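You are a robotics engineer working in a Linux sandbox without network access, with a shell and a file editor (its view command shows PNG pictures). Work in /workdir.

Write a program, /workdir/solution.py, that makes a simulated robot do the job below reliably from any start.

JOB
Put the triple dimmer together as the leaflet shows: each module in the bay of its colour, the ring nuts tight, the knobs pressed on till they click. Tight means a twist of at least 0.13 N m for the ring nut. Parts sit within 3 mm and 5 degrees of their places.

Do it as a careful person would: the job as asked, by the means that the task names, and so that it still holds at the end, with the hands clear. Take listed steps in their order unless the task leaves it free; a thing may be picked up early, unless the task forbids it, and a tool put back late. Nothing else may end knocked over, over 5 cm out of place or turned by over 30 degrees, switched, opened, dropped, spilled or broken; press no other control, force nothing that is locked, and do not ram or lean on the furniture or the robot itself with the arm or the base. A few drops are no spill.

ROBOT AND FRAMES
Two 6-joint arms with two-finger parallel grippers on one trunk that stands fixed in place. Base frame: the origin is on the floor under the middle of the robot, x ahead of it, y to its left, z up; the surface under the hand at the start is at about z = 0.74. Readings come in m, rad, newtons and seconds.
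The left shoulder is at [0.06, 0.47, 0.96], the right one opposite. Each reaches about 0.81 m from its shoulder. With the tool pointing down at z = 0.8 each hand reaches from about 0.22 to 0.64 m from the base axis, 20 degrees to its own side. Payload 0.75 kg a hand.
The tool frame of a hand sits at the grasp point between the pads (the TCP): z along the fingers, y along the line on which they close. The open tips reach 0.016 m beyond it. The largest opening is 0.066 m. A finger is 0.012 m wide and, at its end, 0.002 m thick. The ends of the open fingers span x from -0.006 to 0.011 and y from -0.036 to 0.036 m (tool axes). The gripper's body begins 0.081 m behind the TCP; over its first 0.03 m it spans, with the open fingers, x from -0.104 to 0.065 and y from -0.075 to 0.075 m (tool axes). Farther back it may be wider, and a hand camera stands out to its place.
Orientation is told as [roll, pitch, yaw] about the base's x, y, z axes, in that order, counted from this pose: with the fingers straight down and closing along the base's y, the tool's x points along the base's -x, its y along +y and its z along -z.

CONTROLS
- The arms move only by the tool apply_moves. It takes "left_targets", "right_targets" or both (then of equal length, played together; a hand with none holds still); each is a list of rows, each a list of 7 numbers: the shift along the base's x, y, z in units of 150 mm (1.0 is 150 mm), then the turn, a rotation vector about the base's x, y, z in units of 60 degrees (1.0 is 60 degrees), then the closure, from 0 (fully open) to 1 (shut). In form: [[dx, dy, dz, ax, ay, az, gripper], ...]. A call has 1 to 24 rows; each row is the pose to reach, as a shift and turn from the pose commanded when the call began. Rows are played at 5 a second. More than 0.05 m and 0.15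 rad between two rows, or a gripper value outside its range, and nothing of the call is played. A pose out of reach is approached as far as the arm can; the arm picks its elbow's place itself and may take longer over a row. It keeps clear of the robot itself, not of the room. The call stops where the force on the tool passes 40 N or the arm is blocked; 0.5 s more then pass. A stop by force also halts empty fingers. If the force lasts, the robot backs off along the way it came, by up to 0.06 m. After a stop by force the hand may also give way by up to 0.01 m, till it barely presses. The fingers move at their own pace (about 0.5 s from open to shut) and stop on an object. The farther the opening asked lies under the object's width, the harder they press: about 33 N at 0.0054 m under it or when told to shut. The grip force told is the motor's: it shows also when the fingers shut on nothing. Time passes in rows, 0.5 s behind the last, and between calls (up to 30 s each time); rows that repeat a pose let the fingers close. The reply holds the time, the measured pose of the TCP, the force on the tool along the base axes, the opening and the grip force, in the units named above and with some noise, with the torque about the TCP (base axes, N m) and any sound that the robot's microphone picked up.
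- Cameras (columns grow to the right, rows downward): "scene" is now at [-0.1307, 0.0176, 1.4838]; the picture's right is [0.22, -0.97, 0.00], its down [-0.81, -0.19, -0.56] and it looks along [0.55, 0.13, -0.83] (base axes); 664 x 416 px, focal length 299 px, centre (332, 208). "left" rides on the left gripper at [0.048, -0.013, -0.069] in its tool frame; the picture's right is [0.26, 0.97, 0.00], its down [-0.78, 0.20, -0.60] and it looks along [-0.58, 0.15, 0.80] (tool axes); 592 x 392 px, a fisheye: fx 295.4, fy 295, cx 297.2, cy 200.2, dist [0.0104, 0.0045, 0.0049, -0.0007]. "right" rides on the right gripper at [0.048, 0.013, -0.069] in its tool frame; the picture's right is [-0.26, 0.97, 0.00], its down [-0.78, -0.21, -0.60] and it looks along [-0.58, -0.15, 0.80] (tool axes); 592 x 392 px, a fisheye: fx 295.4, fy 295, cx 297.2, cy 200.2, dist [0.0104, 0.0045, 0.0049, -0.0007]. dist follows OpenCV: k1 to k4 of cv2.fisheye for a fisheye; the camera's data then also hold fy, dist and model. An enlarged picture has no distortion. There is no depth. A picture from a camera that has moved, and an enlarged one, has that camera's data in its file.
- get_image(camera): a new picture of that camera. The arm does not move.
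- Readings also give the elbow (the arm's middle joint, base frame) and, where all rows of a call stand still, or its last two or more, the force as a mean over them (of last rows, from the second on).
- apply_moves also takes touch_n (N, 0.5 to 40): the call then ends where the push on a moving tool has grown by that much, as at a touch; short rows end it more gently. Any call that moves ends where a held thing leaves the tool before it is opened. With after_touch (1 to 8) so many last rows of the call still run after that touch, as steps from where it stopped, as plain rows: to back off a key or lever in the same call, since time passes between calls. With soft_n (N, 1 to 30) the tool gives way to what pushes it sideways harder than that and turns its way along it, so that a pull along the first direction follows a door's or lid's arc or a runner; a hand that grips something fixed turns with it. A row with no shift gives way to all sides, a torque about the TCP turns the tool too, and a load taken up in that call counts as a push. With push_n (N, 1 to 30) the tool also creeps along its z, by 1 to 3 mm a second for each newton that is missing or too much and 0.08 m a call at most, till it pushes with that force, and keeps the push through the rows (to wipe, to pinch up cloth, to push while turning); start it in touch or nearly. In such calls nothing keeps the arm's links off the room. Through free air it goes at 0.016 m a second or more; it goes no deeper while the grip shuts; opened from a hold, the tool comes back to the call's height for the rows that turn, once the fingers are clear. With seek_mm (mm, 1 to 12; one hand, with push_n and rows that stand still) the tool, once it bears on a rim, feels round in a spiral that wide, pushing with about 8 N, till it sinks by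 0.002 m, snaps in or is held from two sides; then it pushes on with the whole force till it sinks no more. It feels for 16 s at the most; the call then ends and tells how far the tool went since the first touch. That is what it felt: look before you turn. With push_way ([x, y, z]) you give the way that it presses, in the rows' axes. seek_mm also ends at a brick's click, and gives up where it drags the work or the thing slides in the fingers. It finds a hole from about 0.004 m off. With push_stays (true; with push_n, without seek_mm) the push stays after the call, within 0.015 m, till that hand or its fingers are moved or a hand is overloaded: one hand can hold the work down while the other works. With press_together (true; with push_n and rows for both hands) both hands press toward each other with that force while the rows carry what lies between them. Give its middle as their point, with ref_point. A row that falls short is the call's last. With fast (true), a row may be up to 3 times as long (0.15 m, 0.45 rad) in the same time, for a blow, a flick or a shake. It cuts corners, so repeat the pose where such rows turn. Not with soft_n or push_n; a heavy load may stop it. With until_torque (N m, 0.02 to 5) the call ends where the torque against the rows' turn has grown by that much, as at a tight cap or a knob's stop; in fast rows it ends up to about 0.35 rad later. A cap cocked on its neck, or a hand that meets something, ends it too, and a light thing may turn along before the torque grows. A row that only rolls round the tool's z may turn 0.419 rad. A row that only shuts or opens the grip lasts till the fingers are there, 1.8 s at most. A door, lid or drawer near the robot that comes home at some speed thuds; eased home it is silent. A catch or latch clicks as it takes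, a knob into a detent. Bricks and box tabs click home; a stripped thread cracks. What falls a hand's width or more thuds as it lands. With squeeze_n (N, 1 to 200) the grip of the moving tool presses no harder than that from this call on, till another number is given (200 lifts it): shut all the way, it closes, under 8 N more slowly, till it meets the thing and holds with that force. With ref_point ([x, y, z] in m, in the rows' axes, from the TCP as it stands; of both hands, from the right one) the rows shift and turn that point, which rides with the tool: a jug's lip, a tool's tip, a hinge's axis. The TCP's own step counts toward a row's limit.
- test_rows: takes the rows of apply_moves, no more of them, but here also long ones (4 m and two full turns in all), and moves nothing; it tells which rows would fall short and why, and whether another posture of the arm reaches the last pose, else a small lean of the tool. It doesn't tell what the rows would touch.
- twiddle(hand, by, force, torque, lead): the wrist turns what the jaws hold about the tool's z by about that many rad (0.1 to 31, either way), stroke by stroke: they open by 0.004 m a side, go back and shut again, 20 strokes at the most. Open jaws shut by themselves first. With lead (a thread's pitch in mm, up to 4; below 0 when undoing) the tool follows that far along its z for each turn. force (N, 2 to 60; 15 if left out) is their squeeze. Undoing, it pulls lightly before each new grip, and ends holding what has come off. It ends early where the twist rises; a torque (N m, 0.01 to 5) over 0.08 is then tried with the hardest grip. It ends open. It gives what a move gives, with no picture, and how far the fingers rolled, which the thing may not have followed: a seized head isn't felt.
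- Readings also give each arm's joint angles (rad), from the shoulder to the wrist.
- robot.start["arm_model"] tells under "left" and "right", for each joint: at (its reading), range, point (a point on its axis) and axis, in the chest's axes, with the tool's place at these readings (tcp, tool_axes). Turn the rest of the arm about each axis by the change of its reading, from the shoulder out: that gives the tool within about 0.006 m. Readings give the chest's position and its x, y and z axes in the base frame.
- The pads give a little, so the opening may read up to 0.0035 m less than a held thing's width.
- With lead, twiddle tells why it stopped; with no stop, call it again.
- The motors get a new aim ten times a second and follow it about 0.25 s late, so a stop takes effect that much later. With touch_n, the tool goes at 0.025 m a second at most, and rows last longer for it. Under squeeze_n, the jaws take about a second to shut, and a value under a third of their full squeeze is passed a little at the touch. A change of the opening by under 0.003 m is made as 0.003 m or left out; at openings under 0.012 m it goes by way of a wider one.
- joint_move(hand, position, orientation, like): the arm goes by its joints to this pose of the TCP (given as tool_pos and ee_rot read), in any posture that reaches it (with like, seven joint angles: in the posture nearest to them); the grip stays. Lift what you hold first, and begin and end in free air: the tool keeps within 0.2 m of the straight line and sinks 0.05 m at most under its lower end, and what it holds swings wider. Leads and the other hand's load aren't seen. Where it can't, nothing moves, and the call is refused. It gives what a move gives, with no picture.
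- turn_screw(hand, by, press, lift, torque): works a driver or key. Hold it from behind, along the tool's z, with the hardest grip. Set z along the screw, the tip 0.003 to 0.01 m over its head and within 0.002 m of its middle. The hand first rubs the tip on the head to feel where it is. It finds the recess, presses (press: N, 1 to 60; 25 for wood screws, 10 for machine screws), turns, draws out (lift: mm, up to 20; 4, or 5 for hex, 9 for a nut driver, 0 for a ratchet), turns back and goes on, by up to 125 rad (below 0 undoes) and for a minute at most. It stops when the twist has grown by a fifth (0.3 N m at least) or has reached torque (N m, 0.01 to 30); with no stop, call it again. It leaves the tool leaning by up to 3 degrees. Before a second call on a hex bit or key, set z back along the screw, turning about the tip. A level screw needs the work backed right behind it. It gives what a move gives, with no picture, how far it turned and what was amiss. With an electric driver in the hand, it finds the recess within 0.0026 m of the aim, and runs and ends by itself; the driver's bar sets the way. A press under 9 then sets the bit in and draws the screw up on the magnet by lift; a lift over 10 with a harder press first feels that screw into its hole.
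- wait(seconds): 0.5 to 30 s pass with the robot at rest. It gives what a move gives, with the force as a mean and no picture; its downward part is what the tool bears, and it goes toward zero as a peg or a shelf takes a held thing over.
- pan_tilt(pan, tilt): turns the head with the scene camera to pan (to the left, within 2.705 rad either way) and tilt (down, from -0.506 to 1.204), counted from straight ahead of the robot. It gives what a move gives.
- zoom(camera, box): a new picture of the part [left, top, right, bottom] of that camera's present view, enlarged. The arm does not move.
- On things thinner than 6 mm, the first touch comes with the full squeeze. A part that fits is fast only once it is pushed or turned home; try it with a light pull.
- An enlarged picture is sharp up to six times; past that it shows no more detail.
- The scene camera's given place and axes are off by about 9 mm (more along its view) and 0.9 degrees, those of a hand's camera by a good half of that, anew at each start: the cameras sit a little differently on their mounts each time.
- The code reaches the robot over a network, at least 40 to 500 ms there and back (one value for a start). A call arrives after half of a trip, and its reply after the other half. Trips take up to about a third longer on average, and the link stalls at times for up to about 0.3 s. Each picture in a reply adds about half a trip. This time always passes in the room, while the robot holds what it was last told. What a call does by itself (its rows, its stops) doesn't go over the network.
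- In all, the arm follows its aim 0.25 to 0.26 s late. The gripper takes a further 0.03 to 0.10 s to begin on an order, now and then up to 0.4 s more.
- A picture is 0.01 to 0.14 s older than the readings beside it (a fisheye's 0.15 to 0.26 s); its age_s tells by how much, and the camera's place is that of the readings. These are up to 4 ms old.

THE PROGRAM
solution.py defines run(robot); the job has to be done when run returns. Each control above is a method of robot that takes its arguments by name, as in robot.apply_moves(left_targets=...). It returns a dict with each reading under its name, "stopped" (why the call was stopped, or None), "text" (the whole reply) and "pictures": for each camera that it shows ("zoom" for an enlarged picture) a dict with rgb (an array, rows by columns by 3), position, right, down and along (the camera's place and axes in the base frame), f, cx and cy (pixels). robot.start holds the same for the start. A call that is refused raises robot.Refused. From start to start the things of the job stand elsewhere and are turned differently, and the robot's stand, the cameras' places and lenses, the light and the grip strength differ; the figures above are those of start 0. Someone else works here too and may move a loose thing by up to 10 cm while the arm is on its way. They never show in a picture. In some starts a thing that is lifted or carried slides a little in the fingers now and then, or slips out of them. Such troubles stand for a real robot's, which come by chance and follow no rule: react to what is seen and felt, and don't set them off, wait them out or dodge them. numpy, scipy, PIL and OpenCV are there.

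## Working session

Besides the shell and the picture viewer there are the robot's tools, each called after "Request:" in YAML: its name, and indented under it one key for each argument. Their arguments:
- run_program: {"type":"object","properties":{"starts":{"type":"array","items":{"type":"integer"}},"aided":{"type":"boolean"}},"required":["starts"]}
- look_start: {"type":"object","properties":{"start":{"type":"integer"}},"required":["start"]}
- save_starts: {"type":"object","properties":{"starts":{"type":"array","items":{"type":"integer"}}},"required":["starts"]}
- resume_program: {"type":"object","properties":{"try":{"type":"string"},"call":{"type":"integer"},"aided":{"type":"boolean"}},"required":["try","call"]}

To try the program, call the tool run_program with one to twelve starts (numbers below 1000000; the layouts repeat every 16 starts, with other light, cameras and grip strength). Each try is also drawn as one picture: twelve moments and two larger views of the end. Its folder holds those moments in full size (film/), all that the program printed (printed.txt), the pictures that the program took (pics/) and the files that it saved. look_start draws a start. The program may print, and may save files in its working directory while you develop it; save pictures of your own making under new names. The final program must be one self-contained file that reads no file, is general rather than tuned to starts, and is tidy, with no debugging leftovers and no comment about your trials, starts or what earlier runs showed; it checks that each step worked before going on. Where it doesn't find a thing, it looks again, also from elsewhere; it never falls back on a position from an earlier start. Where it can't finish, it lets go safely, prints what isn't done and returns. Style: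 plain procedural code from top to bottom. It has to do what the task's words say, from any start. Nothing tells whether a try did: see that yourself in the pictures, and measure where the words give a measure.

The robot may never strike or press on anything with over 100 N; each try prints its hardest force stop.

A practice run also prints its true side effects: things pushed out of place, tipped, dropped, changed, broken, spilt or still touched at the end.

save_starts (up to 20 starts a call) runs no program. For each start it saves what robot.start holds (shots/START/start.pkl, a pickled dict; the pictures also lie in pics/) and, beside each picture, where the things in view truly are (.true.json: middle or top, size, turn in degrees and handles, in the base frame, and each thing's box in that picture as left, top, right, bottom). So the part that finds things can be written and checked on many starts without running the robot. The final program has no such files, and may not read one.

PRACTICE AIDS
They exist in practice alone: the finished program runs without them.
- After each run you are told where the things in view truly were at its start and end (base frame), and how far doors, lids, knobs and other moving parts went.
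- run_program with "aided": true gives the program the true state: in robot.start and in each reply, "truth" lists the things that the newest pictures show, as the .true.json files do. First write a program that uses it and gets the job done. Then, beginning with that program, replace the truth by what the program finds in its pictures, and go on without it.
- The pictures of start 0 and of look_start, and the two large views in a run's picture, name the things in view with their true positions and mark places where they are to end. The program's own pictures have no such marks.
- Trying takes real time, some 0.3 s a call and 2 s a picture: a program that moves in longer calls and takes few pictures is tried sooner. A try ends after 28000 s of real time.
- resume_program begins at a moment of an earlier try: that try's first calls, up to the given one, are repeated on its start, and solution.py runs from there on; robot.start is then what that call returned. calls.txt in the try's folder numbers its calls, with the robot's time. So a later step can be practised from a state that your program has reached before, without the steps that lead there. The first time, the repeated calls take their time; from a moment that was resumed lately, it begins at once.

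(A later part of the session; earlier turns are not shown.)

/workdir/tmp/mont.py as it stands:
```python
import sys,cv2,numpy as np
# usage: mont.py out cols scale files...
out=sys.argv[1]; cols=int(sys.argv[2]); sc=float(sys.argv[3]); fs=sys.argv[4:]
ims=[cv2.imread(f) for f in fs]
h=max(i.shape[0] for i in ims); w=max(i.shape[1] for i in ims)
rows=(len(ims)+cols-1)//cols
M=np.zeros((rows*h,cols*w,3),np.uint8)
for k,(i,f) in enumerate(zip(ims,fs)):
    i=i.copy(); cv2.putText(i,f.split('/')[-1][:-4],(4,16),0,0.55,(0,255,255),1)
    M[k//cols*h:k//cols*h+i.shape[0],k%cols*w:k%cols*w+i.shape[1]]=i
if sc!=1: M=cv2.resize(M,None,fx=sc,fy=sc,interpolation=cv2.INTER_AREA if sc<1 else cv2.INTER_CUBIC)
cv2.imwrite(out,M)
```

```bash
cd /workdir; cat runs/026_start46/log.txt | cut -c1-170 | awk 'NR<=135'; nproc; free -g
```

```text
    9 bays {'green': np.int64(-50), 'red': np.int64(0), 'blue': np.int64(50)}
    9    #0 leaflet q 0.78 
    9 heap [-139.1985  421.8657] [107.1393 534.8434]
    9    #1 housing q 0.97 [ 0. -0.  0.] [ 0.  -0.1  0. ]
    9    #2 face plate 0.23 q 0.94 
    9    #3 shield -1.00 q 0.94 
    9 parts #4 face plate [67, -226, 8] 0; shield [-34, -226, 8] 0; red [106, 143, 11] 0; green [125, 238, 12] 0; blue [111, 19, 12] 0; knob [-124, 297, 13] 5; knob [44, 
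   92 calibrated left 10 [1.9 1.6 1.3 1.4 1.7 2.2 1.1 1.1 2.  2.7]
  167 calibrated right 10 [1.7 1.9 2.5 1.5 3.7 2.6 2.6 2.4 1.3 1.7]
  167 TRUTH dimmer housing [0, 0, 15] -90.0/0
  167 CK calls 61 cpu 27
  194 inspect #28 blue left 2 q 0.55 merit 62 rival 24 at [110.  19.  13.] moved [-1.   0.2  0.9] tilt 0.1
  194 PLAN blue right final w10 lean 25>25 cost 1.8 to [0, 50, 3] tilt 0
  214    #30 again blue q 0.88 [ 0.2 -0.  -1. ] [-0.1 -0.1 -0. ]
  216     down 22 [ 1.1 -0.7  0.2] 
  218     down 8 [ 1.  -1.6 -2.2] 
  219     down 0 [ 0.3 -0.8 -0.6] 
  222   grip 8.4 21.5
  223    #31 again blue q 0.81 [0.3 0.5 0.5] [ 0.  -0.4  1.2]
  240    #32 again blue q 0.78 [-0.   0.1 -0.5] [ 0.2  0.1 -0.4]
  240    #33 housing q 0.93 [-0.1 -0.7  0.1] [-0.  0. -0.]
  242     down 36 [-0.5  0.6 -1. ] 
  243     down 30 [-1.   1.  -0.1] 
  245     down 20 [-0.9 -1.1 -0. ] 
  246     down 11 [-0.4 -0.7 -2.4] 
  247     down 4 [-0.1 -0.2 -0.3] 
  248     down -1 [-0.4  0.5  0.8] 
  251    #34 again blue q 0.83 [-0.2  0.1 -0.4] [-0.2 -0.1 -0. ]
  251   sits blue [-0.2  0.1 -0.4] 0.2 -0.0
  251 TRUTH blue [0, 50, 30] -90.0/0; dimmer housing [0, 0, 15] -90.0/0
  251 CK calls 97 cpu 30
  274 inspect #35 red left 2 q 0.61 merit 80 rival 21 at [104.4 143.1  13.1] moved [-1.4 -0.1  1.9] tilt 0.6
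  274 PLAN red left final w10 lean 15>15 cost 1.4 to [0, 0, 3] tilt 0
  283    #37 again red q 0.65 [ 0.6 -0.9 -1. ] [-0.2  0.3  0. ]
  285     down 22 [-1.4  0.6 -0.8] 
  286     down 8 [0.3 0.3 1.1] 
  288     down 0 [-0.1 -0.8 -0.6] 
  290   grip 8.4 21.2
  292    #38 again red q 0.62 [0.3 1.1 1.2] [ 0.  -0.2  1.8]
  297    #39 again red q 0.59 [-1.5  0.  -0.6] [ 0.5  0.5 -0.1]
  297    #40 housing q 0.85 [-0.4 -0.2  0.2] [-0.  0.  0.]
  300     down 36 [-0.7 -0.  -0.7] 
  301     down 30 [-1.   1.6 -3. ] 
  302     down 20 [-0.3 -0.1  0.7] 
  304     down 11 [ 0.1 -0.   1.8] 
  305     down 4 [ 0.1 -0.2  1.2] 
  306     down -1 [ 0.5 -0.1  1.6] 
  310    #41 again red q 0.64 [-0.8  0.5  0.4] [0.5 0.1 0.2]
  310   sits red [-0.8  0.5  0.4] 0.5 0.2
  310 TRUTH blue [0, 50, 30] -90.0/0; red [0, 0, 30] 90.0/0; dimmer housing [0, 0, 15] -90.0/0
  310 CK calls 127 cpu 33
  320 inspect #42 green left 2 q 0.65 merit 93 rival 24 at [125.2 237.7  12.7] moved [ 0.3 -0.6  0.7] tilt 0.3
  320 PLAN green left final w10 lean 25>25 cost 1.8 to [0, -50, 3] tilt 0
  333    #44 again green q 0.61 [ 0.3 -0.4 -0.4] [-0.1  0.3 -0.1]
  335     down 22 [ 0.9 -0.4  0.9] 
  336     down 8 [ 1.  -0.1 -0.2] 
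  338     down 0 [0.2 0.5 0.9] 
  340   grip 8.4 19.0
  342    #45 again green q 0.59 [1.2 0.6 1. ] [-0.  -0.1  0.2]
  347    #46 again green q 0.56 [-1.3 -0.3 -0. ] [ 0.3  0.2 -0.3]
  347    #47 housing q 0.83 [-0.8 -0.3  0. ] [-0.  0. -0.]
  350     down 36 [0.7 0.  0.3] 
  351     down 30 [-0.3 -0.3  0.2] 
  352     down 20 [0.7 0.5 0.6] 
  353     down 11 [-0.2  0.7  2. ] 
  355     down 4 [0.9 0.6 1.7] 
  356     down -1 [ 1.2 -0.4  3.1] 
  359    #48 again green q 0.59 [-0.5  0.4  0.8] [0.4 0.2 0.4]
  359   sits green [-0.5  0.4  0.8] 0.4 0.4
  359 TRUTH blue [0, 50, 30] -90.0/0; red [0, 0, 30] 91.0/0; green [1, -50, 30] -89.0/0; dimmer housing [0, 0, 15] -90.0/0
  359 CK calls 155 cpu 36
  382 inspect #49 shield right 2 q 0.86 merit 165 rival -99 at [ -34.4 -225.1   10. ] moved [-0.9  1.   2.3] tilt 0.2
  382 PLAN shield right final w58 lean 5>5 cost 1.1 to [0, 0, 29] tilt 0
  393    #51 again shield q 0.87 [ 0.1 -0.1  0.1] [0.2 0.2 0.2]
  395     down 22 [-1.8  0.6 -0.8] 
  397     down 8 [-0.5 -0.8  0.3] 
  398     down 0 [ 0.  -0.3 -0.5] 
  401   grip 57.3 18.6
  403    #52 again shield q 0.84 [ 0.3 -0.1  0.7] [-0.6  0.5 -0.3]
  412    #53 again shield q 0.85 [ 0.3 -0.2 -0.3] [-0.1  0.8  0. ]
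  414     down 37 [ 0.8 -0.4 -0.9] 
  415     down 31 [0.2 0.5 1.8] 
  416     down 22 [-0.6 -0.5 -0.8] 
  417     down 14 [1.8 1.4 1.7] 
  419     down 8 [1.7 0.8 6.3] 
  419   held up [ 1.7  0.8 12.3]
  425     down 2 [0.5 0.  1.6] 
  428    #54 again shield q 0.83 [-0.4  0.4  1.7] [ 0.7  0.1 -0.1]
  428   sits shield [ 0.4 -0.4  1.7] 0.7 -0.1
  428 TRUTH blue [-1, 51, 30] -89.0/0; red [-1, 1, 30] 91.0/0; green [-1, -49, 30] -90.0/0; insulating shield [-1, 1, 31] 90.0/0; dimmer housing [-1, 1, 15] -90.0/0
  428 CK calls 187 cpu 39
  439 inspect #55 face plate right 2 q 0.89 merit 221 rival -99 at [  65.7 -225.1   10.7] moved [-1.4  1.1  2.6] tilt 0.5
  439 PLAN face plate right final w58 lean 5>5 cost 1.1 to [0, 0, 32] tilt 0
  451    #57 again face plate q 0.80 [-0.8 -0.2 -0.2] [-0.1  0.2  0.1]
  453     down 22 [-0.9  0.6  0. ] 
  455     down 8 [-0.6  0.4 -0.9] 
  456     down 0 [-1.1 -0.6 -2.2] 
  458   grip 57.6 33.6
  460    #58 again face plate q 0.85 [ 0.3 -0.2  0. ] [-0.2  0.3 -0.1]
  465    #59 again face plate q 0.84 [-0.1 -0.4  0.6] [-0.   0.2 -0. ]
  468     down 37 [-1.1 -0.4 -2. ] 
  469     down 31 [-0.2 -1.1  0.4] 
  470     down 22 [-0.1 -0.8  0.2] 
  472     down 14 [-0.6 -1.1  0.3] 
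  473     down 8 [1.8 1.2 4.3] 
  474     down 2 [2.3 1.3 9.7] 
  474   held up [2.3 1.3 9.7]
  480     down 2 [ 1.4 -0.2  3.1] 
  484    #60 again face plate q 0.75 [1.  0.9 0.3] [-0.4  0.1 -0.2]
  484   sits face plate [-1.  -0.9  0.3] 0.4 -0.2
  484 TRUTH blue [1, 50, 30] -90.0/0; red [0, 0, 30] 90.0/0; green [0, -50, 30] -90.0/0; insulating shield [0, 0, 31] 90.0/0; face plate [1, 0, 34] -90.0/0; dimmer housin
  484 CK calls 216 cpu 43
  506 inspect #61 nut left 2 q 0.51 merit 18 rival -99 at [107.6  86.2   4.1] moved [ 1.9  0.2 -1.4] tilt 0.8
  506 PLAN nut left final w19 lean 20>20 cost 1.2 to [0, 50, 40] tilt 0
  517    #63 again nut q 0.48 [-0.6 -0.1  0.5] [-0.1 -0.  -0. ]
  519     down 22 [-0.9  3.1 -2.1] 
  520     down 8 [ 2.8 -2.4  4.5] 
  523 SETBACK
  531    #64 housing q 0.90 [0.5 0.4 0.3] [ 0.  -0.1 -0.1]
  531 parts #65 knob [-124, 297, 14] 5; knob [-18, 286, 13] 5; knob [44, 141, 12] 0; nut [55, 231, 5] 0; nut [156, 136, 4] 1; nut [106, 86, 5] 0
  531 TRUTH blue [1, 50, 30] -90.0/0; red [0, 0, 30] 90.0/0; green [0, -50, 30] -90.0/0; insulating shield [0, 0, 31] 90.0/0; face plate [1, 0, 34] -90.0/0
  531 CK calls 239 cpu 53
  552 inspect #69 nut left 2 q 0.60 merit 31 rival -99 at [107.5  85.8   4.1] moved [ 1.1 -0.1 -0.8] tilt 0.4
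  552 PLAN nut left final w19 lean 20>20 cost 1.3 to [0, 50, 40] tilt 0
  562    #71 again nut q 0.55 [-0.2  0.7  0.4] [ 0.2 -0.2 -0. ]
  564     down 22 [ 0.1 -1.1  1.7] 
  565     down 8 [-2.   0.3 -1. ] 
  567     down 0 [ 1.5 -1.3  2.5] 
  569   grip 18.6 32.6
  571    #72 again nut q 0.63 [-0.9  0.1  0.6] [0.2 0.1 0.4]
  580    #73 again nut q 0.66 [-0.1  1.8  0.4] [ 0.   0.7 -0.8]
  580    #74 housing q 0.77 [ 2.2  0.6 -0.8] [-0.   0.  -0.4]
  583     down 28 [-0.4 -1.7 -0.4] 
  584     down 20 [-0.5 -0.2 -1.8] 
  585     down 11 [ 0.3  0.5 -0.9] 
2
               total        used        free      shared  buff/cache   available
Mem:               3           0           3           0           0           3
Swap:              0           0           0
```

```bash
cd /workdir; cat runs/026_start46/log.txt | cut -c1-150 | awk 'NR>135' | grep -v "down 0 \|grip " | head -150
```

```text
  587     down 4 [-2.1 -0.4 -1.5] 
  588     down -2 [-1.4 -1.2  4.6] 
  588   held up [-1.4 -1.2  4.6]
  594     down -2 [-1.3 -1.2  4.6] 
  594   held up [-1.3 -1.2  4.6]
  600     down -2 [-1.2 -1.2  4.6] 
  600   held up [-1.2 -1.2  4.6]
  611    #75 again nut q 0.69 [ 0.1  0.2 -0.5] [ 1.8 -2.7 -0. ]
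  611    #76 housing q 0.73 [-1.  -2.3  0.1] [-0.  -0.   0.2]
  614     down 28 [2.  0.1 1.6] 
  615     down 20 [ 0.2  3.4 -2.9] 
  616     down 11 [-0.2 -2.3  2.1] 
  618     down 4 [-0.6 -0.9 -0.2] 
  619     down -2 [-0.  -0.3  3.3] 
  626   stroke 2.96 tips 10.2 9.8 axis [7.5 0.9] [ 6.5 -0.5] tq -0.10 Fz 0.2 w 18.3 
  629    #77 again nut q 0.66 [-0.   1.7  1.2] [ 0.  -0.2 -0. ]
  629   sits nut [ 1.6 -0.6  1.2] 0.2 -0.0
  640   strokes left 170.0 lean 5.0
  641     down 22 [-0.1 -0.1 -1.7] 
  643     down 8 [-0.1  0.4 -1.2] 
  653   stroke 2.96 tips 3.3 4.8 axis [ 3.2 -0.2] [ 2.4 -1.1] tq -0.04 Fz -0.1 w 18.9 
  673   stroke 2.96 tips 1.5 1.0 axis [ 2.1 -1. ] [ 1.1 -0.8] tq 0.00 Fz 3.3 w 18.3 
  692   stroke 2.96 tips 4.2 3.7 axis [ 2.5 -0.8] [ 1.5 -0.8] tq -0.01 Fz 1.4 w 18.3 
  709   stroke 1.02 tips 1.2 0.8 axis [ 3.5 -0.3] [ 3.3 -1.3] tq 0.02 Fz -1.0 w 18.9 stopped in row 10 (left hand): the torque grew by the amount
  711   stroke 0.19 tips 0.8 0.8 axis [ 3.3 -1.3] [ 2.8 -0.3] tq -0.07 Fz 1.8 w 18.9 
  730   stroke 2.96 tips 5.1 1.7 axis [ 3.4 -0.8] [ 2.3 -0.5] tq -0.04 Fz -0.8 w 18.9 
  749   stroke 2.96 tips 2.7 1.2 axis [ 3.6 -0.5] [ 2.7 -0.3] tq -0.02 Fz 2.0 w 18.3 
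  768   stroke 2.97 tips 5.7 4.8 axis [3.  0.8] [ 2.2 -0.4] tq -0.06 Fz 3.3 w 18.3 
  788   stroke 2.96 tips 2.2 1.5 axis [ 2.4 -0.5] [ 1.1 -0.6] tq -0.03 Fz 1.9 w 18.6 
  807   stroke 2.96 tips 2.3 1.3 axis [ 3.5 -2. ] [ 2.4 -0.6] tq -0.03 Fz 1.1 w 18.6 
  826   stroke 2.96 tips 3.8 3.2 axis [2.8 1.2] [2.3 0.2] tq -0.03 Fz 2.8 w 18.3 
  847   stroke 2.96 tips 1.9 0.9 axis [ 3.6 -1.7] [ 3.  -1.1] tq -0.05 Fz 2.3 w 18.6 
  866   stroke 2.96 tips 2.3 1.8 axis [ 2.5 -1.1] [ 1.9 -0.6] tq -0.04 Fz 1.0 w 18.9 
  883   stroke 0.91 tips 1.2 0.7 axis [ 1.7 -1. ] [ 1.8 -0.6] tq 0.12 Fz 5.8 w 18.3 stopped in row 8 (left hand): the torque grew by the amount 
  885   stroke 0.17 tips 0.7 0.7 axis [ 1.8 -0.6] [ 1.6 -0.6] tq -0.13 Fz 1.8 w 18.3 
  896   stroke 0.14 tips 0.9 1.6 axis [ 2.3 -1. ] [ 1.4 -1.1] tq 0.12 Fz 0.2 w 18.6 stopped in row 3 (left hand): the torque grew by the amount 
  902 TRUTH blue [0, 50, 31] -89.0/0; red [0, 1, 30] 90.0/0; green [1, -49, 30] -90.0/0; insulating shield [0, 1, 31] 91.0/0; face plate [0, 1, 34] -8
  902 CK calls 412 cpu 59
  912 inspect #78 nut left 2 q 0.44 merit 7 rival -25 at [155.5 137.9   4.4] moved [-1.   1.9  0.4] tilt 4.8
  912 PLAN nut left final w19 lean 20>20 cost 1.3 to [0, 0, 40] tilt 0
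  923    #80 again nut q 0.66 [-0.8 -0.2  0.9] [-0.1 -0.2 -0. ]
  925     down 22 [-0.4 -0.6 -0.1] 
  926     down 8 [-0.7 -0.8  0.8] 
  932    #81 again nut q 0.73 [-0.3  0.4  0.2] [ 0.2 -0.2 -0.1]
  937    #82 again nut q 0.73 [ 0.3  0.4 -0.1] [-0.   0.3 -0.3]
  937    #83 housing q 0.80 [-1.   2.7 -0.1] [-0.  0.  1.]
  940     down 28 [-0.6 -0.4  1.1] 
  941     down 20 [1.2 1.1 0.6] 
  942     down 11 [ 0.7  1.4 -1.2] 
  943     down 4 [1.5 0.4 0.3] 
  945     down -2 [ 2.1 -0.7  5.5] 
  945   held up [ 2.1 -0.7  5.5]
  951     down -2 [ 0.6 -2.5  3.2] 
  955   stroke 1.66 tips 8.9 9.0 axis [9.  0.6] [ 8.1 -1.2] tq -0.03 Fz 3.9 w 18.3 
  958    #84 again nut q 0.63 [ 0.7 -0.9  1.5] [ 0.3 -0.   0. ]
  958   sits nut [ 0.3 -1.2  1.5] 0.3 -0.0
  976   strokes right 175.0 lean 0.0
  978     down 22 [-0.2 -1.3 -1.1] 
  979     down 8 [-0.4 -1.7 -4. ] 
  990   stroke 3.05 tips 6.6 7.2 axis [5.2 1.5] [6.9 0.4] tq -0.02 Fz 0.5 w 18.6 
 1009   stroke 3.06 tips 6.0 5.7 axis [ 5.1 -0.1] [ 6.6 -0. ] tq 0.03 Fz -4.5 w 18.9 
 1030   stroke 3.05 tips 1.0 0.5 axis [ 1.1 -0.1] [ 1.5 -0.8] tq -0.02 Fz -3.3 w 18.6 
 1049   stroke 3.06 tips 4.1 4.0 axis [2.7 0.4] [ 3.9 -0.2] tq -0.07 Fz -5.0 w 18.3 
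 1069   stroke 3.06 tips 1.6 1.2 axis [2.3 0.2] [ 3.5 -0.9] tq 0.01 Fz -3.1 w 18.0 
 1088   stroke 3.06 tips 2.2 1.3 axis [ 1.5 -0.4] [ 1.6 -1. ] tq 0.01 Fz -2.3 w 18.3 
 1108   stroke 3.05 tips 3.7 2.2 axis [ 2.3 -0.4] [ 3.2 -0.7] tq 0.00 Fz -0.5 w 18.6 
 1128   stroke 3.05 tips 3.2 2.0 axis [1.5 0.1] [ 1.5 -1. ] tq -0.05 Fz -3.0 w 18.9 
 1147   stroke 3.06 tips 3.8 3.2 axis [4.  0.1] [ 3.5 -1.1] tq -0.03 Fz -1.9 w 18.9 
 1170   stroke 3.05 tips 0.9 0.3 axis [0.9 0.3] [ 3.  -1.1] tq -0.02 Fz 1.9 w 18.3 
 1190   stroke 3.04 tips 1.9 1.5 axis [ 1.  -0.1] [ 1.8 -0.6] tq -0.07 Fz -3.1 w 18.3 
 1210   stroke 3.04 tips 2.1 1.8 axis [ 2.9 -0.4] [ 3.8 -0.4] tq -0.07 Fz -4.7 w 18.6 
 1225   stroke 0.23 tips 2.4 2.1 axis [2.4 0.6] [2.6 0.6] tq 0.21 Fz -0.7 w 18.9 stopped in row 3 (right hand): the torque grew by the amount
 1226   stroke 0.16 tips 2.1 2.1 axis [2.6 0.6] [2.7 0.7] tq -0.16 Fz -3.3 w 18.6 
 1237   stroke 0.09 tips 4.2 1.9 axis [ 1.8 -0.2] [2.5 0.8] tq 0.13 Fz 2.1 w 18.3 stopped in row 3 (right hand): the torque grew by the amount
 1241 TRUTH blue [0, 50, 31] -89.0/0; red [0, 0, 31] 91.0/0; green [0, -50, 30] -90.0/0; insulating shield [0, 0, 31] 91.0/0; face plate [0, 0, 34] -8
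 1241 CK calls 572 cpu 66
 1266 inspect #85 nut left 2 q 0.46 merit 10 rival -23 at [ 60.4 229.    5. ] moved [ 5.4 -1.8  0.1] tilt 8.4
 1266 PLAN nut left final w19 lean 25>25 cost 1.5 to [0, -50, 40] tilt 0
 1279    #87 again nut q 0.62 [-0.2  0.7  0.7] [-0.2  0.2 -0. ]
 1281     down 22 [-1.5 -0.8  0.2] 
 1282     down 8 [ 2.2 -1.   1.7] 
 1288    #88 again nut q 0.75 [-0.8  1.6  0.3] [ 0.8 -0.1  0.5]
 1293    #89 again nut q 0.74 [ 0.5  1.6 -0.1] [ 0.1  0.1 -0.8]
 1293    #90 housing q 0.86 [-0.1 -0.4 -0.1] [0.  0.  0.3]
 1296     down 28 [2.2 1.3 1. ] 
 1297     down 20 [ 1.5 -0.5  0.9] 
 1298     down 11 [ 0.3  1.4 -1.2] 
 1299     down 4 [ 0.2  0.7 -1. ] 
 1300     down -2 [-0.6 -0.8  2.9] 
 1303   stroke 0.87 tips 6.9 6.7 axis [8.3 0.4] [ 8.4 -1.2] tq -0.01 Fz 4.1 w 18.0 
 1306    #91 again nut q 0.62 [-0.6 -0.6  1.6] [ 0.5  0.  -0. ]
 1306   sits nut [-0.8  0.4  1.6] 0.5 -0.0
 1325   strokes right 175.0 lean 0.0
 1327     down 22 [ 0.1 -0.2 -0.3] 
 1329     down 8 [-0.7 -0.7 -0.1] 
 1339   stroke 3.05 tips 3.9 2.6 axis [ 4.1 -1. ] [ 5.4 -0.8] tq -0.10 Fz -1.8 w 18.3 
 1359   stroke 3.06 tips 4.8 4.0 axis [1.9 0.2] [ 2.6 -0.5] tq -0.01 Fz -2.4 w 18.6 
 1378   stroke 3.06 tips 3.7 3.0 axis [ 3.2 -1.1] [ 3.9 -0.3] tq -0.04 Fz 1.4 w 18.9 
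 1398   stroke 3.05 tips 2.5 1.9 axis [ 3.1 -0.6] [ 4.  -0.5] tq -0.01 Fz -3.9 w 18.9 
 1417   stroke 3.05 tips 3.9 3.1 axis [2.7 0.2] [3.2 0.1] tq -0.01 Fz -3.2 w 18.6 
 1437   stroke 3.06 tips 5.3 4.5 axis [2.9 0.3] [3.2 0.3] tq 0.00 Fz -2.7 w 18.3 
 1457   stroke 3.05 tips 2.7 1.9 axis [ 2.5 -1.5] [ 2.9 -0.6] tq -0.03 Fz 0.5 w 18.3 
 1476   stroke 3.06 tips 5.5 4.7 axis [ 4.4 -0.4] [ 5.3 -0.2] tq 0.00 Fz -0.9 w 18.3 
 1496   stroke 3.06 tips 2.9 2.2 axis [ 2.3 -0.6] [ 2.5 -0.4] tq -0.01 Fz -2.8 w 18.6 
 1518   stroke 3.04 tips 1.4 0.9 axis [ 3.5 -1.5] [ 4.1 -1.1] tq -0.20 Fz -1.5 w 18.6 
 1537   stroke 3.05 tips 5.8 3.4 axis [3.3 1. ] [3.3 0.9] tq -0.05 Fz -2.4 w 18.9 
 1557   stroke 3.05 tips 5.0 4.3 axis [2.9 0.4] [ 3.1 -0.5] tq -0.04 Fz -2.0 w 18.6 
 1572   stroke 0.62 tips 4.7 4.1 axis [ 2.5 -0.3] [ 3.4 -0. ] tq 0.10 Fz 0.9 w 18.3 stopped in row 6 (right hand): the torque grew by the amount
 1574   stroke 0.15 tips 4.1 4.1 axis [ 3.4 -0. ] [3.4 0.3] tq -0.31 Fz 6.3 w 18.3 
 1585   stroke 0.11 tips 3.8 2.6 axis [ 2.5 -1.2] [ 1.9 -0.8] tq 0.19 Fz 0.2 w 18.3 stopped in row 3 (right hand): the torque grew by the amount
 1590 TRUTH blue [-1, 50, 31] -89.0/0; red [0, 0, 31] 90.0/0; green [0, -50, 31] -90.0/0; insulating shield [-1, 1, 31] 91.0/0; face plate [0, 1, 34] 
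 1590 CK calls 735 cpu 71
 1616 inspect #92 knob left 2 q 0.58 merit 30 rival -14 at [ 48.2 139.3  11.9] moved [ 3.7 -1.7 -0.5] tilt 0.3
 1616 PLAN knob left final w30 lean 5>5 cost 0.9 to [0, 50, 36] tilt 0
 1628    #94 again knob q 0.78 [-0.5  0.3 -0.1] [ 0.  -0.2  0. ]
 1630     down 22 [ 0.4 -0.2  0.4] 
 1632     down 8 [0.3 0.3 0.7] 
 1637    #95 again knob q 0.87 [-1.1 -0.   0.8] [0.1 0.1 0.5]
 1643    #96 again knob q 0.87 [ 0.4  1.1 -0. ] [-0.1 -0.1 -0.5]
 1643    #97 housing q 0.67 [-0.3 -0.1  0.1] [ 0.  -0.  -0.2]
 1645     down 32 [-1.6  0.7 -1.6] 
 1646     down 24 [ 0.1 -1.2  0.3] 
 1648     down 16 [ 0.4 -0.4 -0.2] 
 1649     down 9 [ 0.1 -0.3  0.2] 
 1651   press 4 [0.9, -1.0, 2.4] 63.7 []
 1652   press 8 [4.8, -6.0, 11.6] 60.1 []
 1654 SAID heard: snap
 1654   press 12 [3.7, -4.4, 17.0] 59.1 ['heard: snap']
 1657    #98 again knob q 0.83 [ 0.  -0.3  0.7] [ 0.1 -0.2 -0. ]
 1657   sits knob [-0.2 -0.2  0.7] 0.2 0.0
 1657 TRUTH blue [-1, 51, 31] -89.0/0; red [0, 1, 31] 90.0/0; green [0, -49, 31] -90.0/0; insulating shield [-1, 2, 31] 91.0/0; face plate [-1, 2, 34]
 1657 CK calls 768 cpu 74
 1668 inspect #99 knob left 2 q 0.81 merit 67 rival -15 at [-10.4 286.5  11.8] moved [ 7.1  0.  -1.5] tilt 0.3
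 1668 PLAN knob left final w30 lean 15>15 cost 1.1 to [0, 0, 36] tilt 0
 1677    #101 again knob q 0.80 [-0.   0.5 -0.1] [ 0.2 -0.1 -0. ]
 1679     down 22 [0.7 0.7 0.3] 
 1681     down 8 [0.5 0.4 0.4] 
 1686    #102 again knob q 0.82 [-0.3  1.   1. ] [0.4 0.3 0.2]
 1691    #103 again knob q 0.83 [ 0.2  0.8 -0.3] [-0.2 -0.  -0.2]
 1691    #104 housing q 0.71 [-0.7  0.6  0.2] [-0.  -0.  -0.4]
 1694     down 32 [ 0.5 -0.2  2.5] 
 1695     down 24 [ 0.6  0.4 -1.8] 
 1696     down 16 [-0.   1.4 -0.6] 
 1698     down 9 [0.3 0.7 0.2] 
 1699   press 4 [4.8, -7.4, 4.5] 60.7 []
 1700   press 8 [3.3, -3.4, 15.7] 60.4 []
 1702 SAID heard: snap
 1702   press 12 [3.4, -3.3, 19.3] 59.1 ['heard: snap']
 1705    #105 again knob q 0.66 [-0.6  0.3  0.5] [0.2 0.  0. ]
 1705   sits knob [-0.   0.7  0.5] 0.2 -0.0
```

```bash
cd /workdir; grep -n "LOST\|SAID\|SETBACK\|STOP" runs/026_start*/log.txt | cut -c1-190; cat runs/026_start39/printed.txt | head -20; ls runs/026_start39
```

```text
runs/026_start36/log.txt:333: 1601 SAID heard: snap
runs/026_start36/log.txt:355: 1656 SAID heard: snap
runs/026_start36/log.txt:377: 1710 SAID heard: snap
runs/026_start39/log.txt:100:  402 STOP apply_moves stopped in row 5 (right hand): the held thing left the tool; the commanded pose is now the measured one
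runs/026_start39/log.txt:102:  409   LOST face plate 0.0
runs/026_start39/log.txt:103:  412 SETBACK
runs/026_start39/log.txt:120:  466 STOP apply_moves stopped in row 3 (right hand): the held thing left the tool; the commanded pose is now the measured one
runs/026_start39/log.txt:122:  473   LOST face plate 0.0
runs/026_start39/log.txt:123:  476 SETBACK
runs/026_start39/log.txt:134:  526 SETBACK
runs/026_start39/log.txt:156:  612 SETBACK
runs/026_start39/log.txt:168:  665 SETBACK
runs/026_start39/log.txt:180:  714 SETBACK
runs/026_start39/log.txt:252: 1197 SETBACK
runs/026_start39/log.txt:264: 1256 SETBACK
runs/026_start39/log.txt:311: 1556 SETBACK
runs/026_start39/log.txt:323: 1602 SETBACK
runs/026_start39/log.txt:345: 1685 SETBACK
runs/026_start39/log.txt:357: 1741 SETBACK
runs/026_start46/log.txt:118:  523 SETBACK
runs/026_start46/log.txt:352: 1654 SAID heard: snap
runs/026_start46/log.txt:374: 1702 SAID heard: snap
runs/026_start46/log.txt:396: 1754 SAID heard: snap
Not done: face plate, ring nuts, knobs
calls.txt
ck
film
film.png
log.txt
n
pics
printed.txt
solution.py
```

```bash
cd /workdir; sed -n 86,135p runs/026_start39/log.txt | cut -c1-220; cat tmp/truth.txt | head -60
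```

```text
  367     down 8 [ 0.3  0.3 -0.3] 
  368     down 2 [0.3 0.2 0.8] 
  371    #57 again shield q 0.85 [ 0.3  0.6 -0.1] [-0.1 -0.  -0.3]
  371   sits shield [ 0.4  0.6 -0.1] 0.1 -0.3
  371 TRUTH blue [0, 50, 30] 90.0/0; red [0, 0, 30] -90.0/0; green [0, -50, 30] 90.0/0; insulating shield [0, 0, 31] -90.0/0; dimmer housing [-1, -1, 15] -90.0/0
  371 CK calls 179 cpu 43
  384 inspect #58 face plate right 2 q 0.86 merit 192 rival -99 at [  65.5 -224.3    9.8] moved [-1.1  1.6  1.3] tilt 0.9
  384 PLAN face plate right final w58 lean 5>5 cost 1.1 to [0, 0, 32] tilt 0
  391    #60 again face plate q 0.78 [-0.3 -0.6  0.1] [0.  0.1 0.1]
  393     down 22 [-0.3  0.3 -0.3] 
  395     down 8 [-0.  0.  1.] 
  396     down 0 [0.2 0.2 0.6] 
  398   grip 58.0 23.3
  400    #61 again face plate q 0.84 [ 0.1  0.8 -0.3] [ 0.1 -0.2 -0.1]
  402 STOP apply_moves stopped in row 5 (right hand): the held thing left the tool; the commanded pose is now the measured one
  402   go_to missed right [193.2 -65.1 -23.6] [-0.1  0.  -0.2] ['stopped in row 5 (right hand): the held thing left the tool; the commanded pose is now the measured one']
  409   LOST face plate 0.0
  412 SETBACK
  418    #62 housing q 0.87 [ 0.9  0.5 -0.2] [-0.   0.1 -0.1]
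  418    #63 face plate 0.20 q 0.94 
  418 parts #64 face plate [68, -228, 8] 0; knob [82, -20, 18] 0; knob [130, 120, 13] 1; knob [77, 226, 14] 4; nut [-64, 282, 5] 0; nut [-103, 246, 4] 1; nut [57, 105, 4] 0
  418 TRUTH blue [0, 50, 30] 90.0/0; red [0, 0, 30] -90.0/0; green [0, -50, 30] 90.0/0; insulating shield [0, 0, 31] -90.0/0
  418 CK calls 210 cpu 49
  437 inspect #68 face plate right 2 q 0.78 merit 167 rival -99 at [  66.  -227.     9.8] moved [-1.6  1.4  2.3] tilt 0.5
  437 PLAN face plate right final w58 lean 5>5 cost 1.1 to [0, 0, 32] tilt 0
  448    #70 again face plate q 0.78 [-0.3 -0.2 -0.1] [-0.1  0.2 -0. ]
  450     down 22 [-0.2 -0.2 -0.6] 
  452     down 8 [0.6 0.4 1. ] 
  453     down 0 [ 0.5  0.2 -0.2] 
  455   grip 58.0 22.9
  456    #71 again face plate q 0.83 [ 0.4  0.6 -0.1] [ 0.2 -0.2 -0. ]
  462    #72 again face plate q 0.83 [-0.  -0.5 -0.2] [ 0.1  0.2 -0.1]
  463     down 37 [2.3 1.5 0.2] 
  464     down 31 [-1.4 -2.8 -3.4] 
  466 STOP apply_moves stopped in row 3 (right hand): the held thing left the tool; the commanded pose is now the measured one
  466     down 22 [0.5 1.5 5.6] stopped in row 3 (right hand): the held thing left the tool; the commanded pose is now the measured one
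  473   LOST face plate 0.0
  476 SETBACK
  483    #73 housing q 0.83 [0.9 0.1 0.3] [-0.  -0.1 -0.1]
  483    #74 face plate 0.10 q 0.34 
  483    #75 face plate -0.26 q 0.00 
  483    #76 face plate 0.10 q 0.34 
  483    #77 shield -0.64 q 0.55 
  483    #78 face plate -0.29 q 0.83 
  483 parts #79 face plate [281, 233, 13] 0; knob [83, -20, 17] 0; knob [129, 120, 13] 2; knob [77, 226, 13] 4; nut [-63, 283, 4] 1; nut [-104, 246, 5] 0; nut [57, 105, 4] 0
  483 TRUTH blue [0, 50, 30] 90.0/0; red [0, 0, 30] -90.0/0; green [-1, -50, 30] 90.0/0; insulating shield [0, 0, 31] -90.0/0; face plate [-1, 0, 34] -90.0/0
  483 CK calls 250 cpu 77
  526 inspect #83 face plate left 2 q 0.39 merit 0 rival -99 at [276.6 231.4  28. ] moved [-4.8 -1.9 14.8] tilt 2.8
  526 SETBACK
  532    #85 housing q 0.83 [0.8 0.1 0.3] [-0.  -0.1 -0.1]
--- 0
   blue dimmer module [0.246, 0.187, 0.753] [0.026, 0.044, 0.053] yaw 3.0 tilt 90 [0.74, 0.766]
   brass face plate [0.495, -0.255, 0.762] [0.168, 0.058, 0.003] yaw -90.0 tilt 0 [0.761, 0.764]
   brass knob [0.369, 0.254, 0.764] [0.03, 0.03, 0.024] yaw -150.0 tilt 0 [0.752, 0.776]
   brass knob [0.497, 0.163, 0.764] [0.03, 0.03, 0.024] yaw -170.0 tilt 0 [0.752, 0.776]
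   brass knob [0.622, 0.22, 0.754] [0.03, 0.03, 0.024] yaw -90.0 tilt 92 [0.736, 0.773]
   dimmer board [0.44, -0.03, 0.75] [0.64, 0.3, 0.021] yaw -90.0 tilt 0 [0.74, 0.761]
   dimmer housing [0.43, -0.03, 0.767] [0.168, 0.058, 0.03] yaw -90.0 tilt 0 [0.752, 0.782]
   green dimmer module [0.498, 0.312, 0.773] [0.026, 0.044, 0.053] yaw -27.0 tilt 18 [0.739, 0.806]
   grey t-shirt [0.403, 0.498, 0.781] None yaw None tilt None None
   insulating shield [0.395, -0.255, 0.762] [0.168, 0.058, 0.003] yaw -90.0 tilt 0 [0.761, 0.764]
   leaflet [0.732, -0.145, 0.873] [0.42, 0.193, 0.265] yaw -92.0 tilt 0 [0.74, 1.005]
   red dimmer module [0.543, 0.08, 0.778] [0.026, 0.044, 0.053] yaw -127.0 tilt 0 [0.752, 0.805]
   ring nut [0.445, 0.132, 0.756] [0.02, 0.019, 0.008] yaw -15.0 tilt 0 [0.752, 0.76]
   ring nut [0.551, -0.001, 0.756] [0.02, 0.019, 0.008] yaw -134.0 tilt 0 [0.752, 0.76]
   ring nut [0.575, 0.283, 0.756] [0.02, 0.019, 0.008] yaw -86.0 tilt 0 [0.752, 0.76]
--- 1
   blue dimmer module [0.611, 0.279, 0.773] [0.026, 0.044, 0.053] yaw -81.0 tilt 23 [0.74, 0.806]
   brass face plate [0.495, -0.205, 0.762] [0.168, 0.058, 0.003] yaw -90.0 tilt 0 [0.761, 0.764]
   brass knob [0.306, -0.11, 0.764] [0.03, 0.03, 0.024] yaw 168.0 tilt 0 [0.752, 0.776]
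   brass knob [0.445, 0.178, 0.764] [0.03, 0.03, 0.024] yaw -85.0 tilt 0 [0.752, 0.776]
   brass knob [0.584, 0.017, 0.764] [0.03, 0.03, 0.024] yaw 4.0 tilt 0 [0.752, 0.776]
   dimmer board [0.44, 0.02, 0.75] [0.64, 0.3, 0.021] yaw -90.0 tilt 0 [0.74, 0.761]
   dimmer housing [0.43, 0.02, 0.767] [0.168, 0.058, 0.03] yaw -90.0 tilt 0 [0.752, 0.782]
   green dimmer module [0.569, 0.101, 0.778] [0.026, 0.044, 0.053] yaw -131.0 tilt 0 [0.752, 0.805]
   insulating shield [0.395, -0.205, 0.762] [0.168, 0.058, 0.003] yaw -90.0 tilt 0 [0.761, 0.764]
   red dimmer module [0.391, 0.254, 0.778] [0.026, 0.044, 0.053] yaw -110.0 tilt 0 [0.752, 0.805]
   ring nut [0.373, 0.153, 0.756] [0.02, 0.019, 0.008] yaw -103.0 tilt 0 [0.752, 0.76]
   ring nut [0.563, 0.16, 0.756] [0.02, 0.019, 0.008] yaw 124.0 tilt 0 [0.752, 0.76]
   ring nut [0.575, 0.321, 0.756] [0.02, 0.019, 0.008] yaw -84.0 tilt 0 [0.752, 0.76]
--- 2
   blue dimmer module [0.613, 0.254, 0.778] [0.026, 0.044, 0.053] yaw 82.0 tilt 0 [0.752, 0.805]
   brass face plate [0.545, -0.205, 0.762] [0.168, 0.058, 0.003] yaw -90.0 tilt 0 [0.761, 0.764]
   brass knob [0.341, 0.23, 0.764] [0.03, 0.03, 0.024] yaw 29.0 tilt 0 [0.752, 0.776]
   brass knob [0.398, 0.164, 0.764] [0.03, 0.03, 0.024] yaw 135.0 tilt 0 [0.752, 0.776]
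   brass knob [0.5, 0.368, 0.754] [0.03, 0.03, 0.024] yaw -6.0 tilt 92 [0.736, 0.773]
   dimmer board [0.49, 0.02, 0.75] [0.64, 0.3, 0.021] yaw -90.0 tilt 0 [0.74, 0.761]
   dimmer housing [0.48, 0.02, 0.767] [0.168, 0.058, 0.03] yaw -90.0 tilt 0 [0.752, 0.782]
   green dimmer module [0.574, 0.071, 0.778] [0.026, 0.044, 0.053] yaw -50.0 tilt 0 [0.752, 0.805]
   grey t-shirt [0.453, 0.548, 0.781] None yaw None tilt None None
   insulating shield [0.445, -0.205, 0.762] [0.168, 0.058, 0.003] yaw -90.0 tilt 0 [0.761, 0.764]
   leaflet [0.784, 0.05, 0.873] [0.42, 0.193, 0.265] yaw -85.0 tilt 0 [0.74, 1.005]
   red dimmer module [0.506, 0.247, 0.778] [0.026, 0.044, 0.053] yaw -152.0 tilt 0 [0.752, 0.805]
   ring nut [0.377, 0.352, 0.75] [0.02, 0.019, 0.008] yaw -178.0 tilt 90 [0.737, 0.762]
   ring nut [0.452, 0.184, 0.756] [0.02, 0.019, 0.008] yaw 114.0 tilt 0 [0.752, 0.76]
   ring nut [0.543, -0.022, 0.756] [0.02, 0.019, 0.008] yaw 52.0 tilt 0 [0.752, 0.76]
--- 3
   blue dimmer module [0.308, 0.093, 0.778] [0.026, 0.044, 0.053] yaw 31.0 tilt 0 [0.752, 0.805]
   brass face plate [0.495, -0.255, 0.762] [0.168, 0.058, 0.003] yaw -90.0 tilt 0 [0.761, 0.764]
   brass knob [0.309, 0.354, 0.752] [0.03, 0.03, 0.024] yaw -41.0 tilt 180 [0.74, 0.764]
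   brass knob [0.545, 0.159, 0.764] [0.03, 0.03, 0.024] yaw -92.0 tilt 0 [0.752, 0.776]
   brass knob [0.549, 0.074, 0.764] [0.03, 0.03, 0.024] yaw -174.0 tilt 0 [0.752, 0.776]
   dimmer board [0.44, -0.03, 0.75] [0.64, 0.3, 0.021] yaw -90.0 tilt 0 [0.74, 0.761]
   dimmer housing [0.43, -0.03, 0.767] [0.168, 0.058, 0.03] yaw -90.0 tilt 0 [0.752, 0.782]
   green dimmer module [0.514, 0.332, 0.753] [0.026, 0.044, 0.053] yaw -178.0 tilt 90 [0.74, 0.766]
   grey t-shirt [0.403, 0.498, 0.781] None yaw None tilt None None
   insulating shield [0.395, -0.255, 0.762] [0.168, 0.058, 0.003] yaw -90.0 tilt 0 [0.761, 0.764]
   leaflet [0.737, 0.042, 0.873] [0.42, 0.193, 0.265] yaw -97.0 tilt 0 [0.74, 1.005]
   red dimmer module [0.462, 0.087, 0.778] [0.026, 0.044, 0.053] yaw -86.0 tilt 0 [0.752, 0.805]
   ring nut [0.573, 0.115, 0.756] [0.02, 0.019, 0.008] yaw 95.0 tilt 0 [0.752, 0.76]
```

```bash
cd /workdir; for d in runs/025_* runs/026_* runs/027_* runs/028_*; do a=$(stat -c %Y $d/solution.py); f=$(ls -tr $d/n 2>/dev/null| head -1); b=$( [ -n "$f" ] && stat -c %Y $d/n/$f); c=$(stat -c %Y $d/printed.txt); echo $d $(date -u -d @$a +%T) first $( [ -n "$b" ] && date -u -d @$b +%T) end $(date -u -d @$c +%T) $(tail -1 $d/calls.txt | cut -c1-60); done; for d in runs/026_*; do ls -l --time-style=+%T $d/ck | awk '{print $6,$7}' | sort | tr '\n' ' '; echo; done
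```

```text
runs/025_start32 21:18:23 first 21:19:01 end 21:22:15 53 131.4 s zoom
runs/025_start33 21:18:26 first 21:19:05 end 21:21:46 42 104.0 s zoom
runs/025_start34 21:17:52 first 21:18:28 end 21:21:39 47 122.9 s zoom
runs/025_start35 21:19:02 first 21:19:39 end 21:22:09 44 106.7 s zoom
runs/025_start36 21:19:04 first 21:19:45 end 21:22:05 40 103.8 s zoom
runs/025_start37 21:18:59 first 21:19:37 end 21:21:55 40 96.8 s zoom
runs/025_start38 21:19:06 first 21:19:48 end 21:22:30 46 125.7 s zoom
runs/025_start40 21:17:52 first 21:18:27 end 21:21:12 41 102.1 s zoom
runs/025_start41 21:18:24 first 21:19:06 end 21:22:10 44 123.8 s zoom
runs/025_start42 21:17:52 first 21:18:28 end 21:21:33 46 117.5 s zoom
runs/025_start43 21:17:52 first 21:18:27 end 21:21:30 45 112.0 s zoom
runs/025_start44 21:18:25 first 21:19:07 end 21:22:29 50 145.8 s zoom
runs/026_start36 22:13:13 first 22:13:37 end 23:10:51 776 1723.5 s get_image
runs/026_start39 22:13:12 first 22:13:35 end 23:07:45 775 1987.5 s get_image
runs/026_start46 22:13:12 first 22:13:37 end 23:13:48 828 1767.2 s get_image
runs/027_start36 23:18:59 first end 23:19:00 133 317.1 s apply_moves
runs/027_start39 23:18:59 first end 23:18:59 133 293.3 s apply_moves
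runs/027_start46 23:18:58 first end 23:18:59 131 297.5 s apply_moves
runs/027_start50 23:18:59 first end 23:19:00 126 319.2 s apply_moves
runs/028_start39 23:25:59 first end 23:26:00 209 455.2 s apply_moves
runs/028_start46 23:25:59 first end 23:26:00 204 454.2 s apply_moves
  22:17:48 62.pkl 22:19:29 93.pkl 22:20:48 120.pkl 22:23:59 163.pkl 22:25:58 192.pkl 22:27:43 219.pkl 22:41:48 373.pkl 22:52:41 524.pkl 23:05:04 685.pkl 23:06:58 715.pkl 23:08:55 744.pkl 23:10:40 773.pkl 
  22:17:21 60.pkl 22:18:53 91.pkl 22:20:07 118.pkl 22:21:57 151.pkl 22:23:33 179.pkl 22:25:09 210.pkl 22:27:58 250.pkl 22:29:51 270.pkl 22:31:01 283.pkl 22:32:42 303.pkl 22:34:14 323.pkl 22:35:36 343.pkl 22:39:24 410.pkl 22:43:50 478.pkl 22:45:15 492.pkl 22:47:05 512.pkl 22:48:47 532.pkl 22:53:36 599.pkl 22:54:57 613.pkl 22:56:21 633.pkl 22:57:52 653.pkl 22:59:03 666.pkl 23:00:47 686.pkl 23:02:29 706.pkl 23:07:40 773.pkl 
  22:17:29 61.pkl 22:19:39 97.pkl 22:21:09 127.pkl 22:22:34 155.pkl 22:24:55 187.pkl 22:27:01 216.pkl 22:28:29 239.pkl 22:43:22 412.pkl 22:55:48 572.pkl 23:08:10 735.pkl 23:10:15 768.pkl 23:11:52 796.pkl 23:13:36 825.pkl 
```

```bash
cd /workdir; python3 tmp/mont.py tmp/m.png 3 0.75 runs/026_start46/n/{074,076,083,090,097,104}.jpg; cat dev/lib.sh; cat tmp/sub.py
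```

```text
#!/bin/bash
cd /workdir; cat dev/p[0-9]_*.py dev/dbg.py | grep -v '#FIN$' > dev/lib.py
def sub(f,a,b):
    f='/workdir/dev/'+f if not f.startswith('/') else f
    s=open(f).read(); assert s.count(a)>=1,(f,a); open(f,'w').write(s.replace(a,b))
```

View /workdir/tmp/m.png

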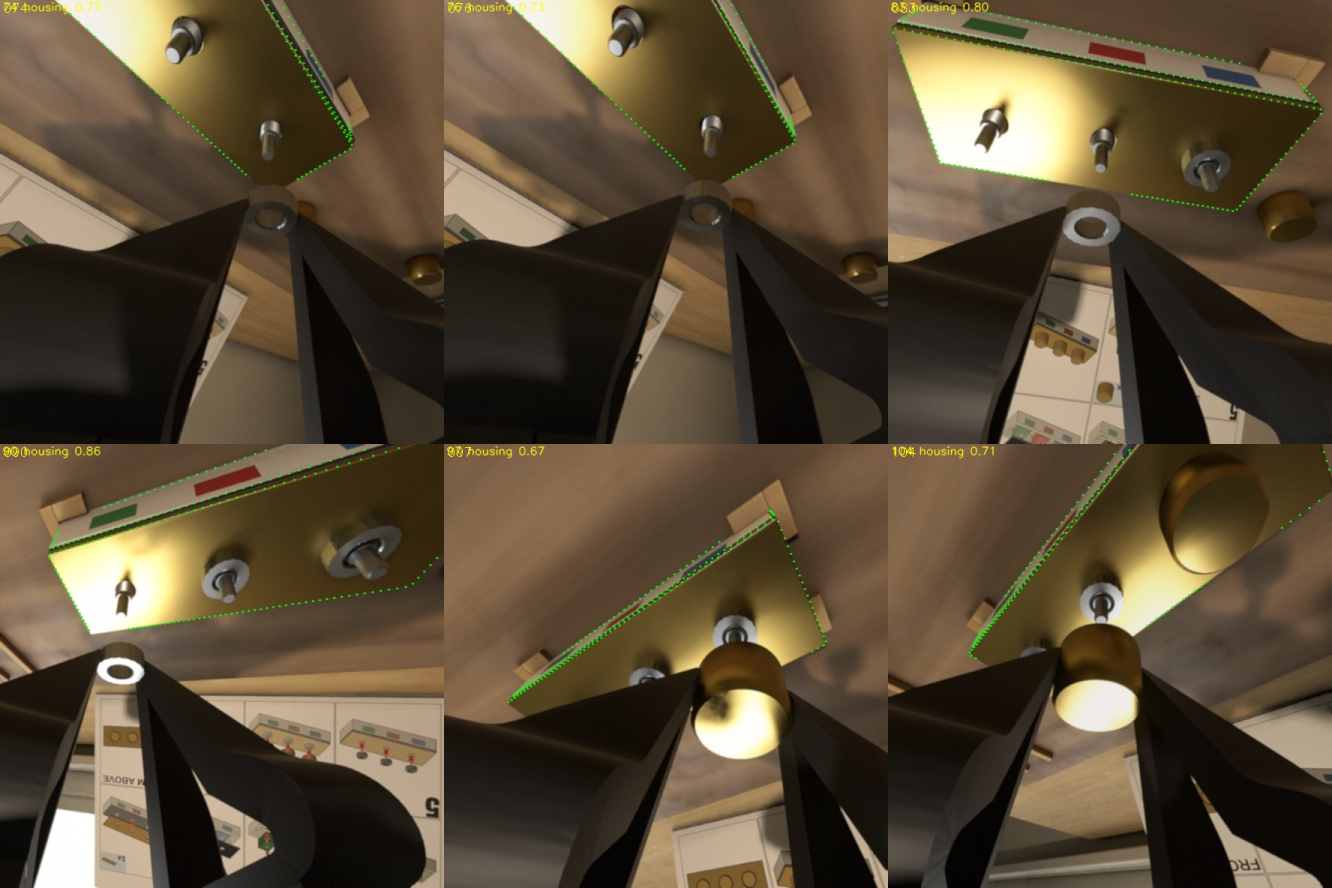

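```bash
cd /workdir; grep -h "inspect.*nut" runs/026_start*/log.txt | cut -c1-130; python3 tmp/mont.py tmp/m.png 4 0.55 runs/026_start46/n/{061,062,078,079,085,086}.jpg runs/026_start39/n/{063,073,074,076,077,078}.jpg
```

```text
  519 inspect #63 nut left 2 q 0.55 merit 24 rival -18 at [ 34.4 246.1   3.7] moved [ 1.3  0.3 -1.2] tilt 0.5
  855 inspect #70 nut left 2 q 0.61 merit 33 rival -99 at [ 28.5 314.1   3.8] moved [ 1.2  0.3 -0.8] tilt 1.2
 1198 inspect #77 nut left 2 q 0.50 merit 16 rival -13 at [-120.7  329.9   -2.8] moved [1.3 2.3 7.3] tilt 39.5
  506 inspect #61 nut left 2 q 0.51 merit 18 rival -99 at [107.6  86.2   4.1] moved [ 1.9  0.2 -1.4] tilt 0.8
  552 inspect #69 nut left 2 q 0.60 merit 31 rival -99 at [107.5  85.8   4.1] moved [ 1.1 -0.1 -0.8] tilt 0.4
  912 inspect #78 nut left 2 q 0.44 merit 7 rival -25 at [155.5 137.9   4.4] moved [-1.   1.9  0.4] tilt 4.8
 1266 inspect #85 nut left 2 q 0.46 merit 10 rival -23 at [ 60.4 229.    5. ] moved [ 5.4 -1.8  0.1] tilt 8.4
```

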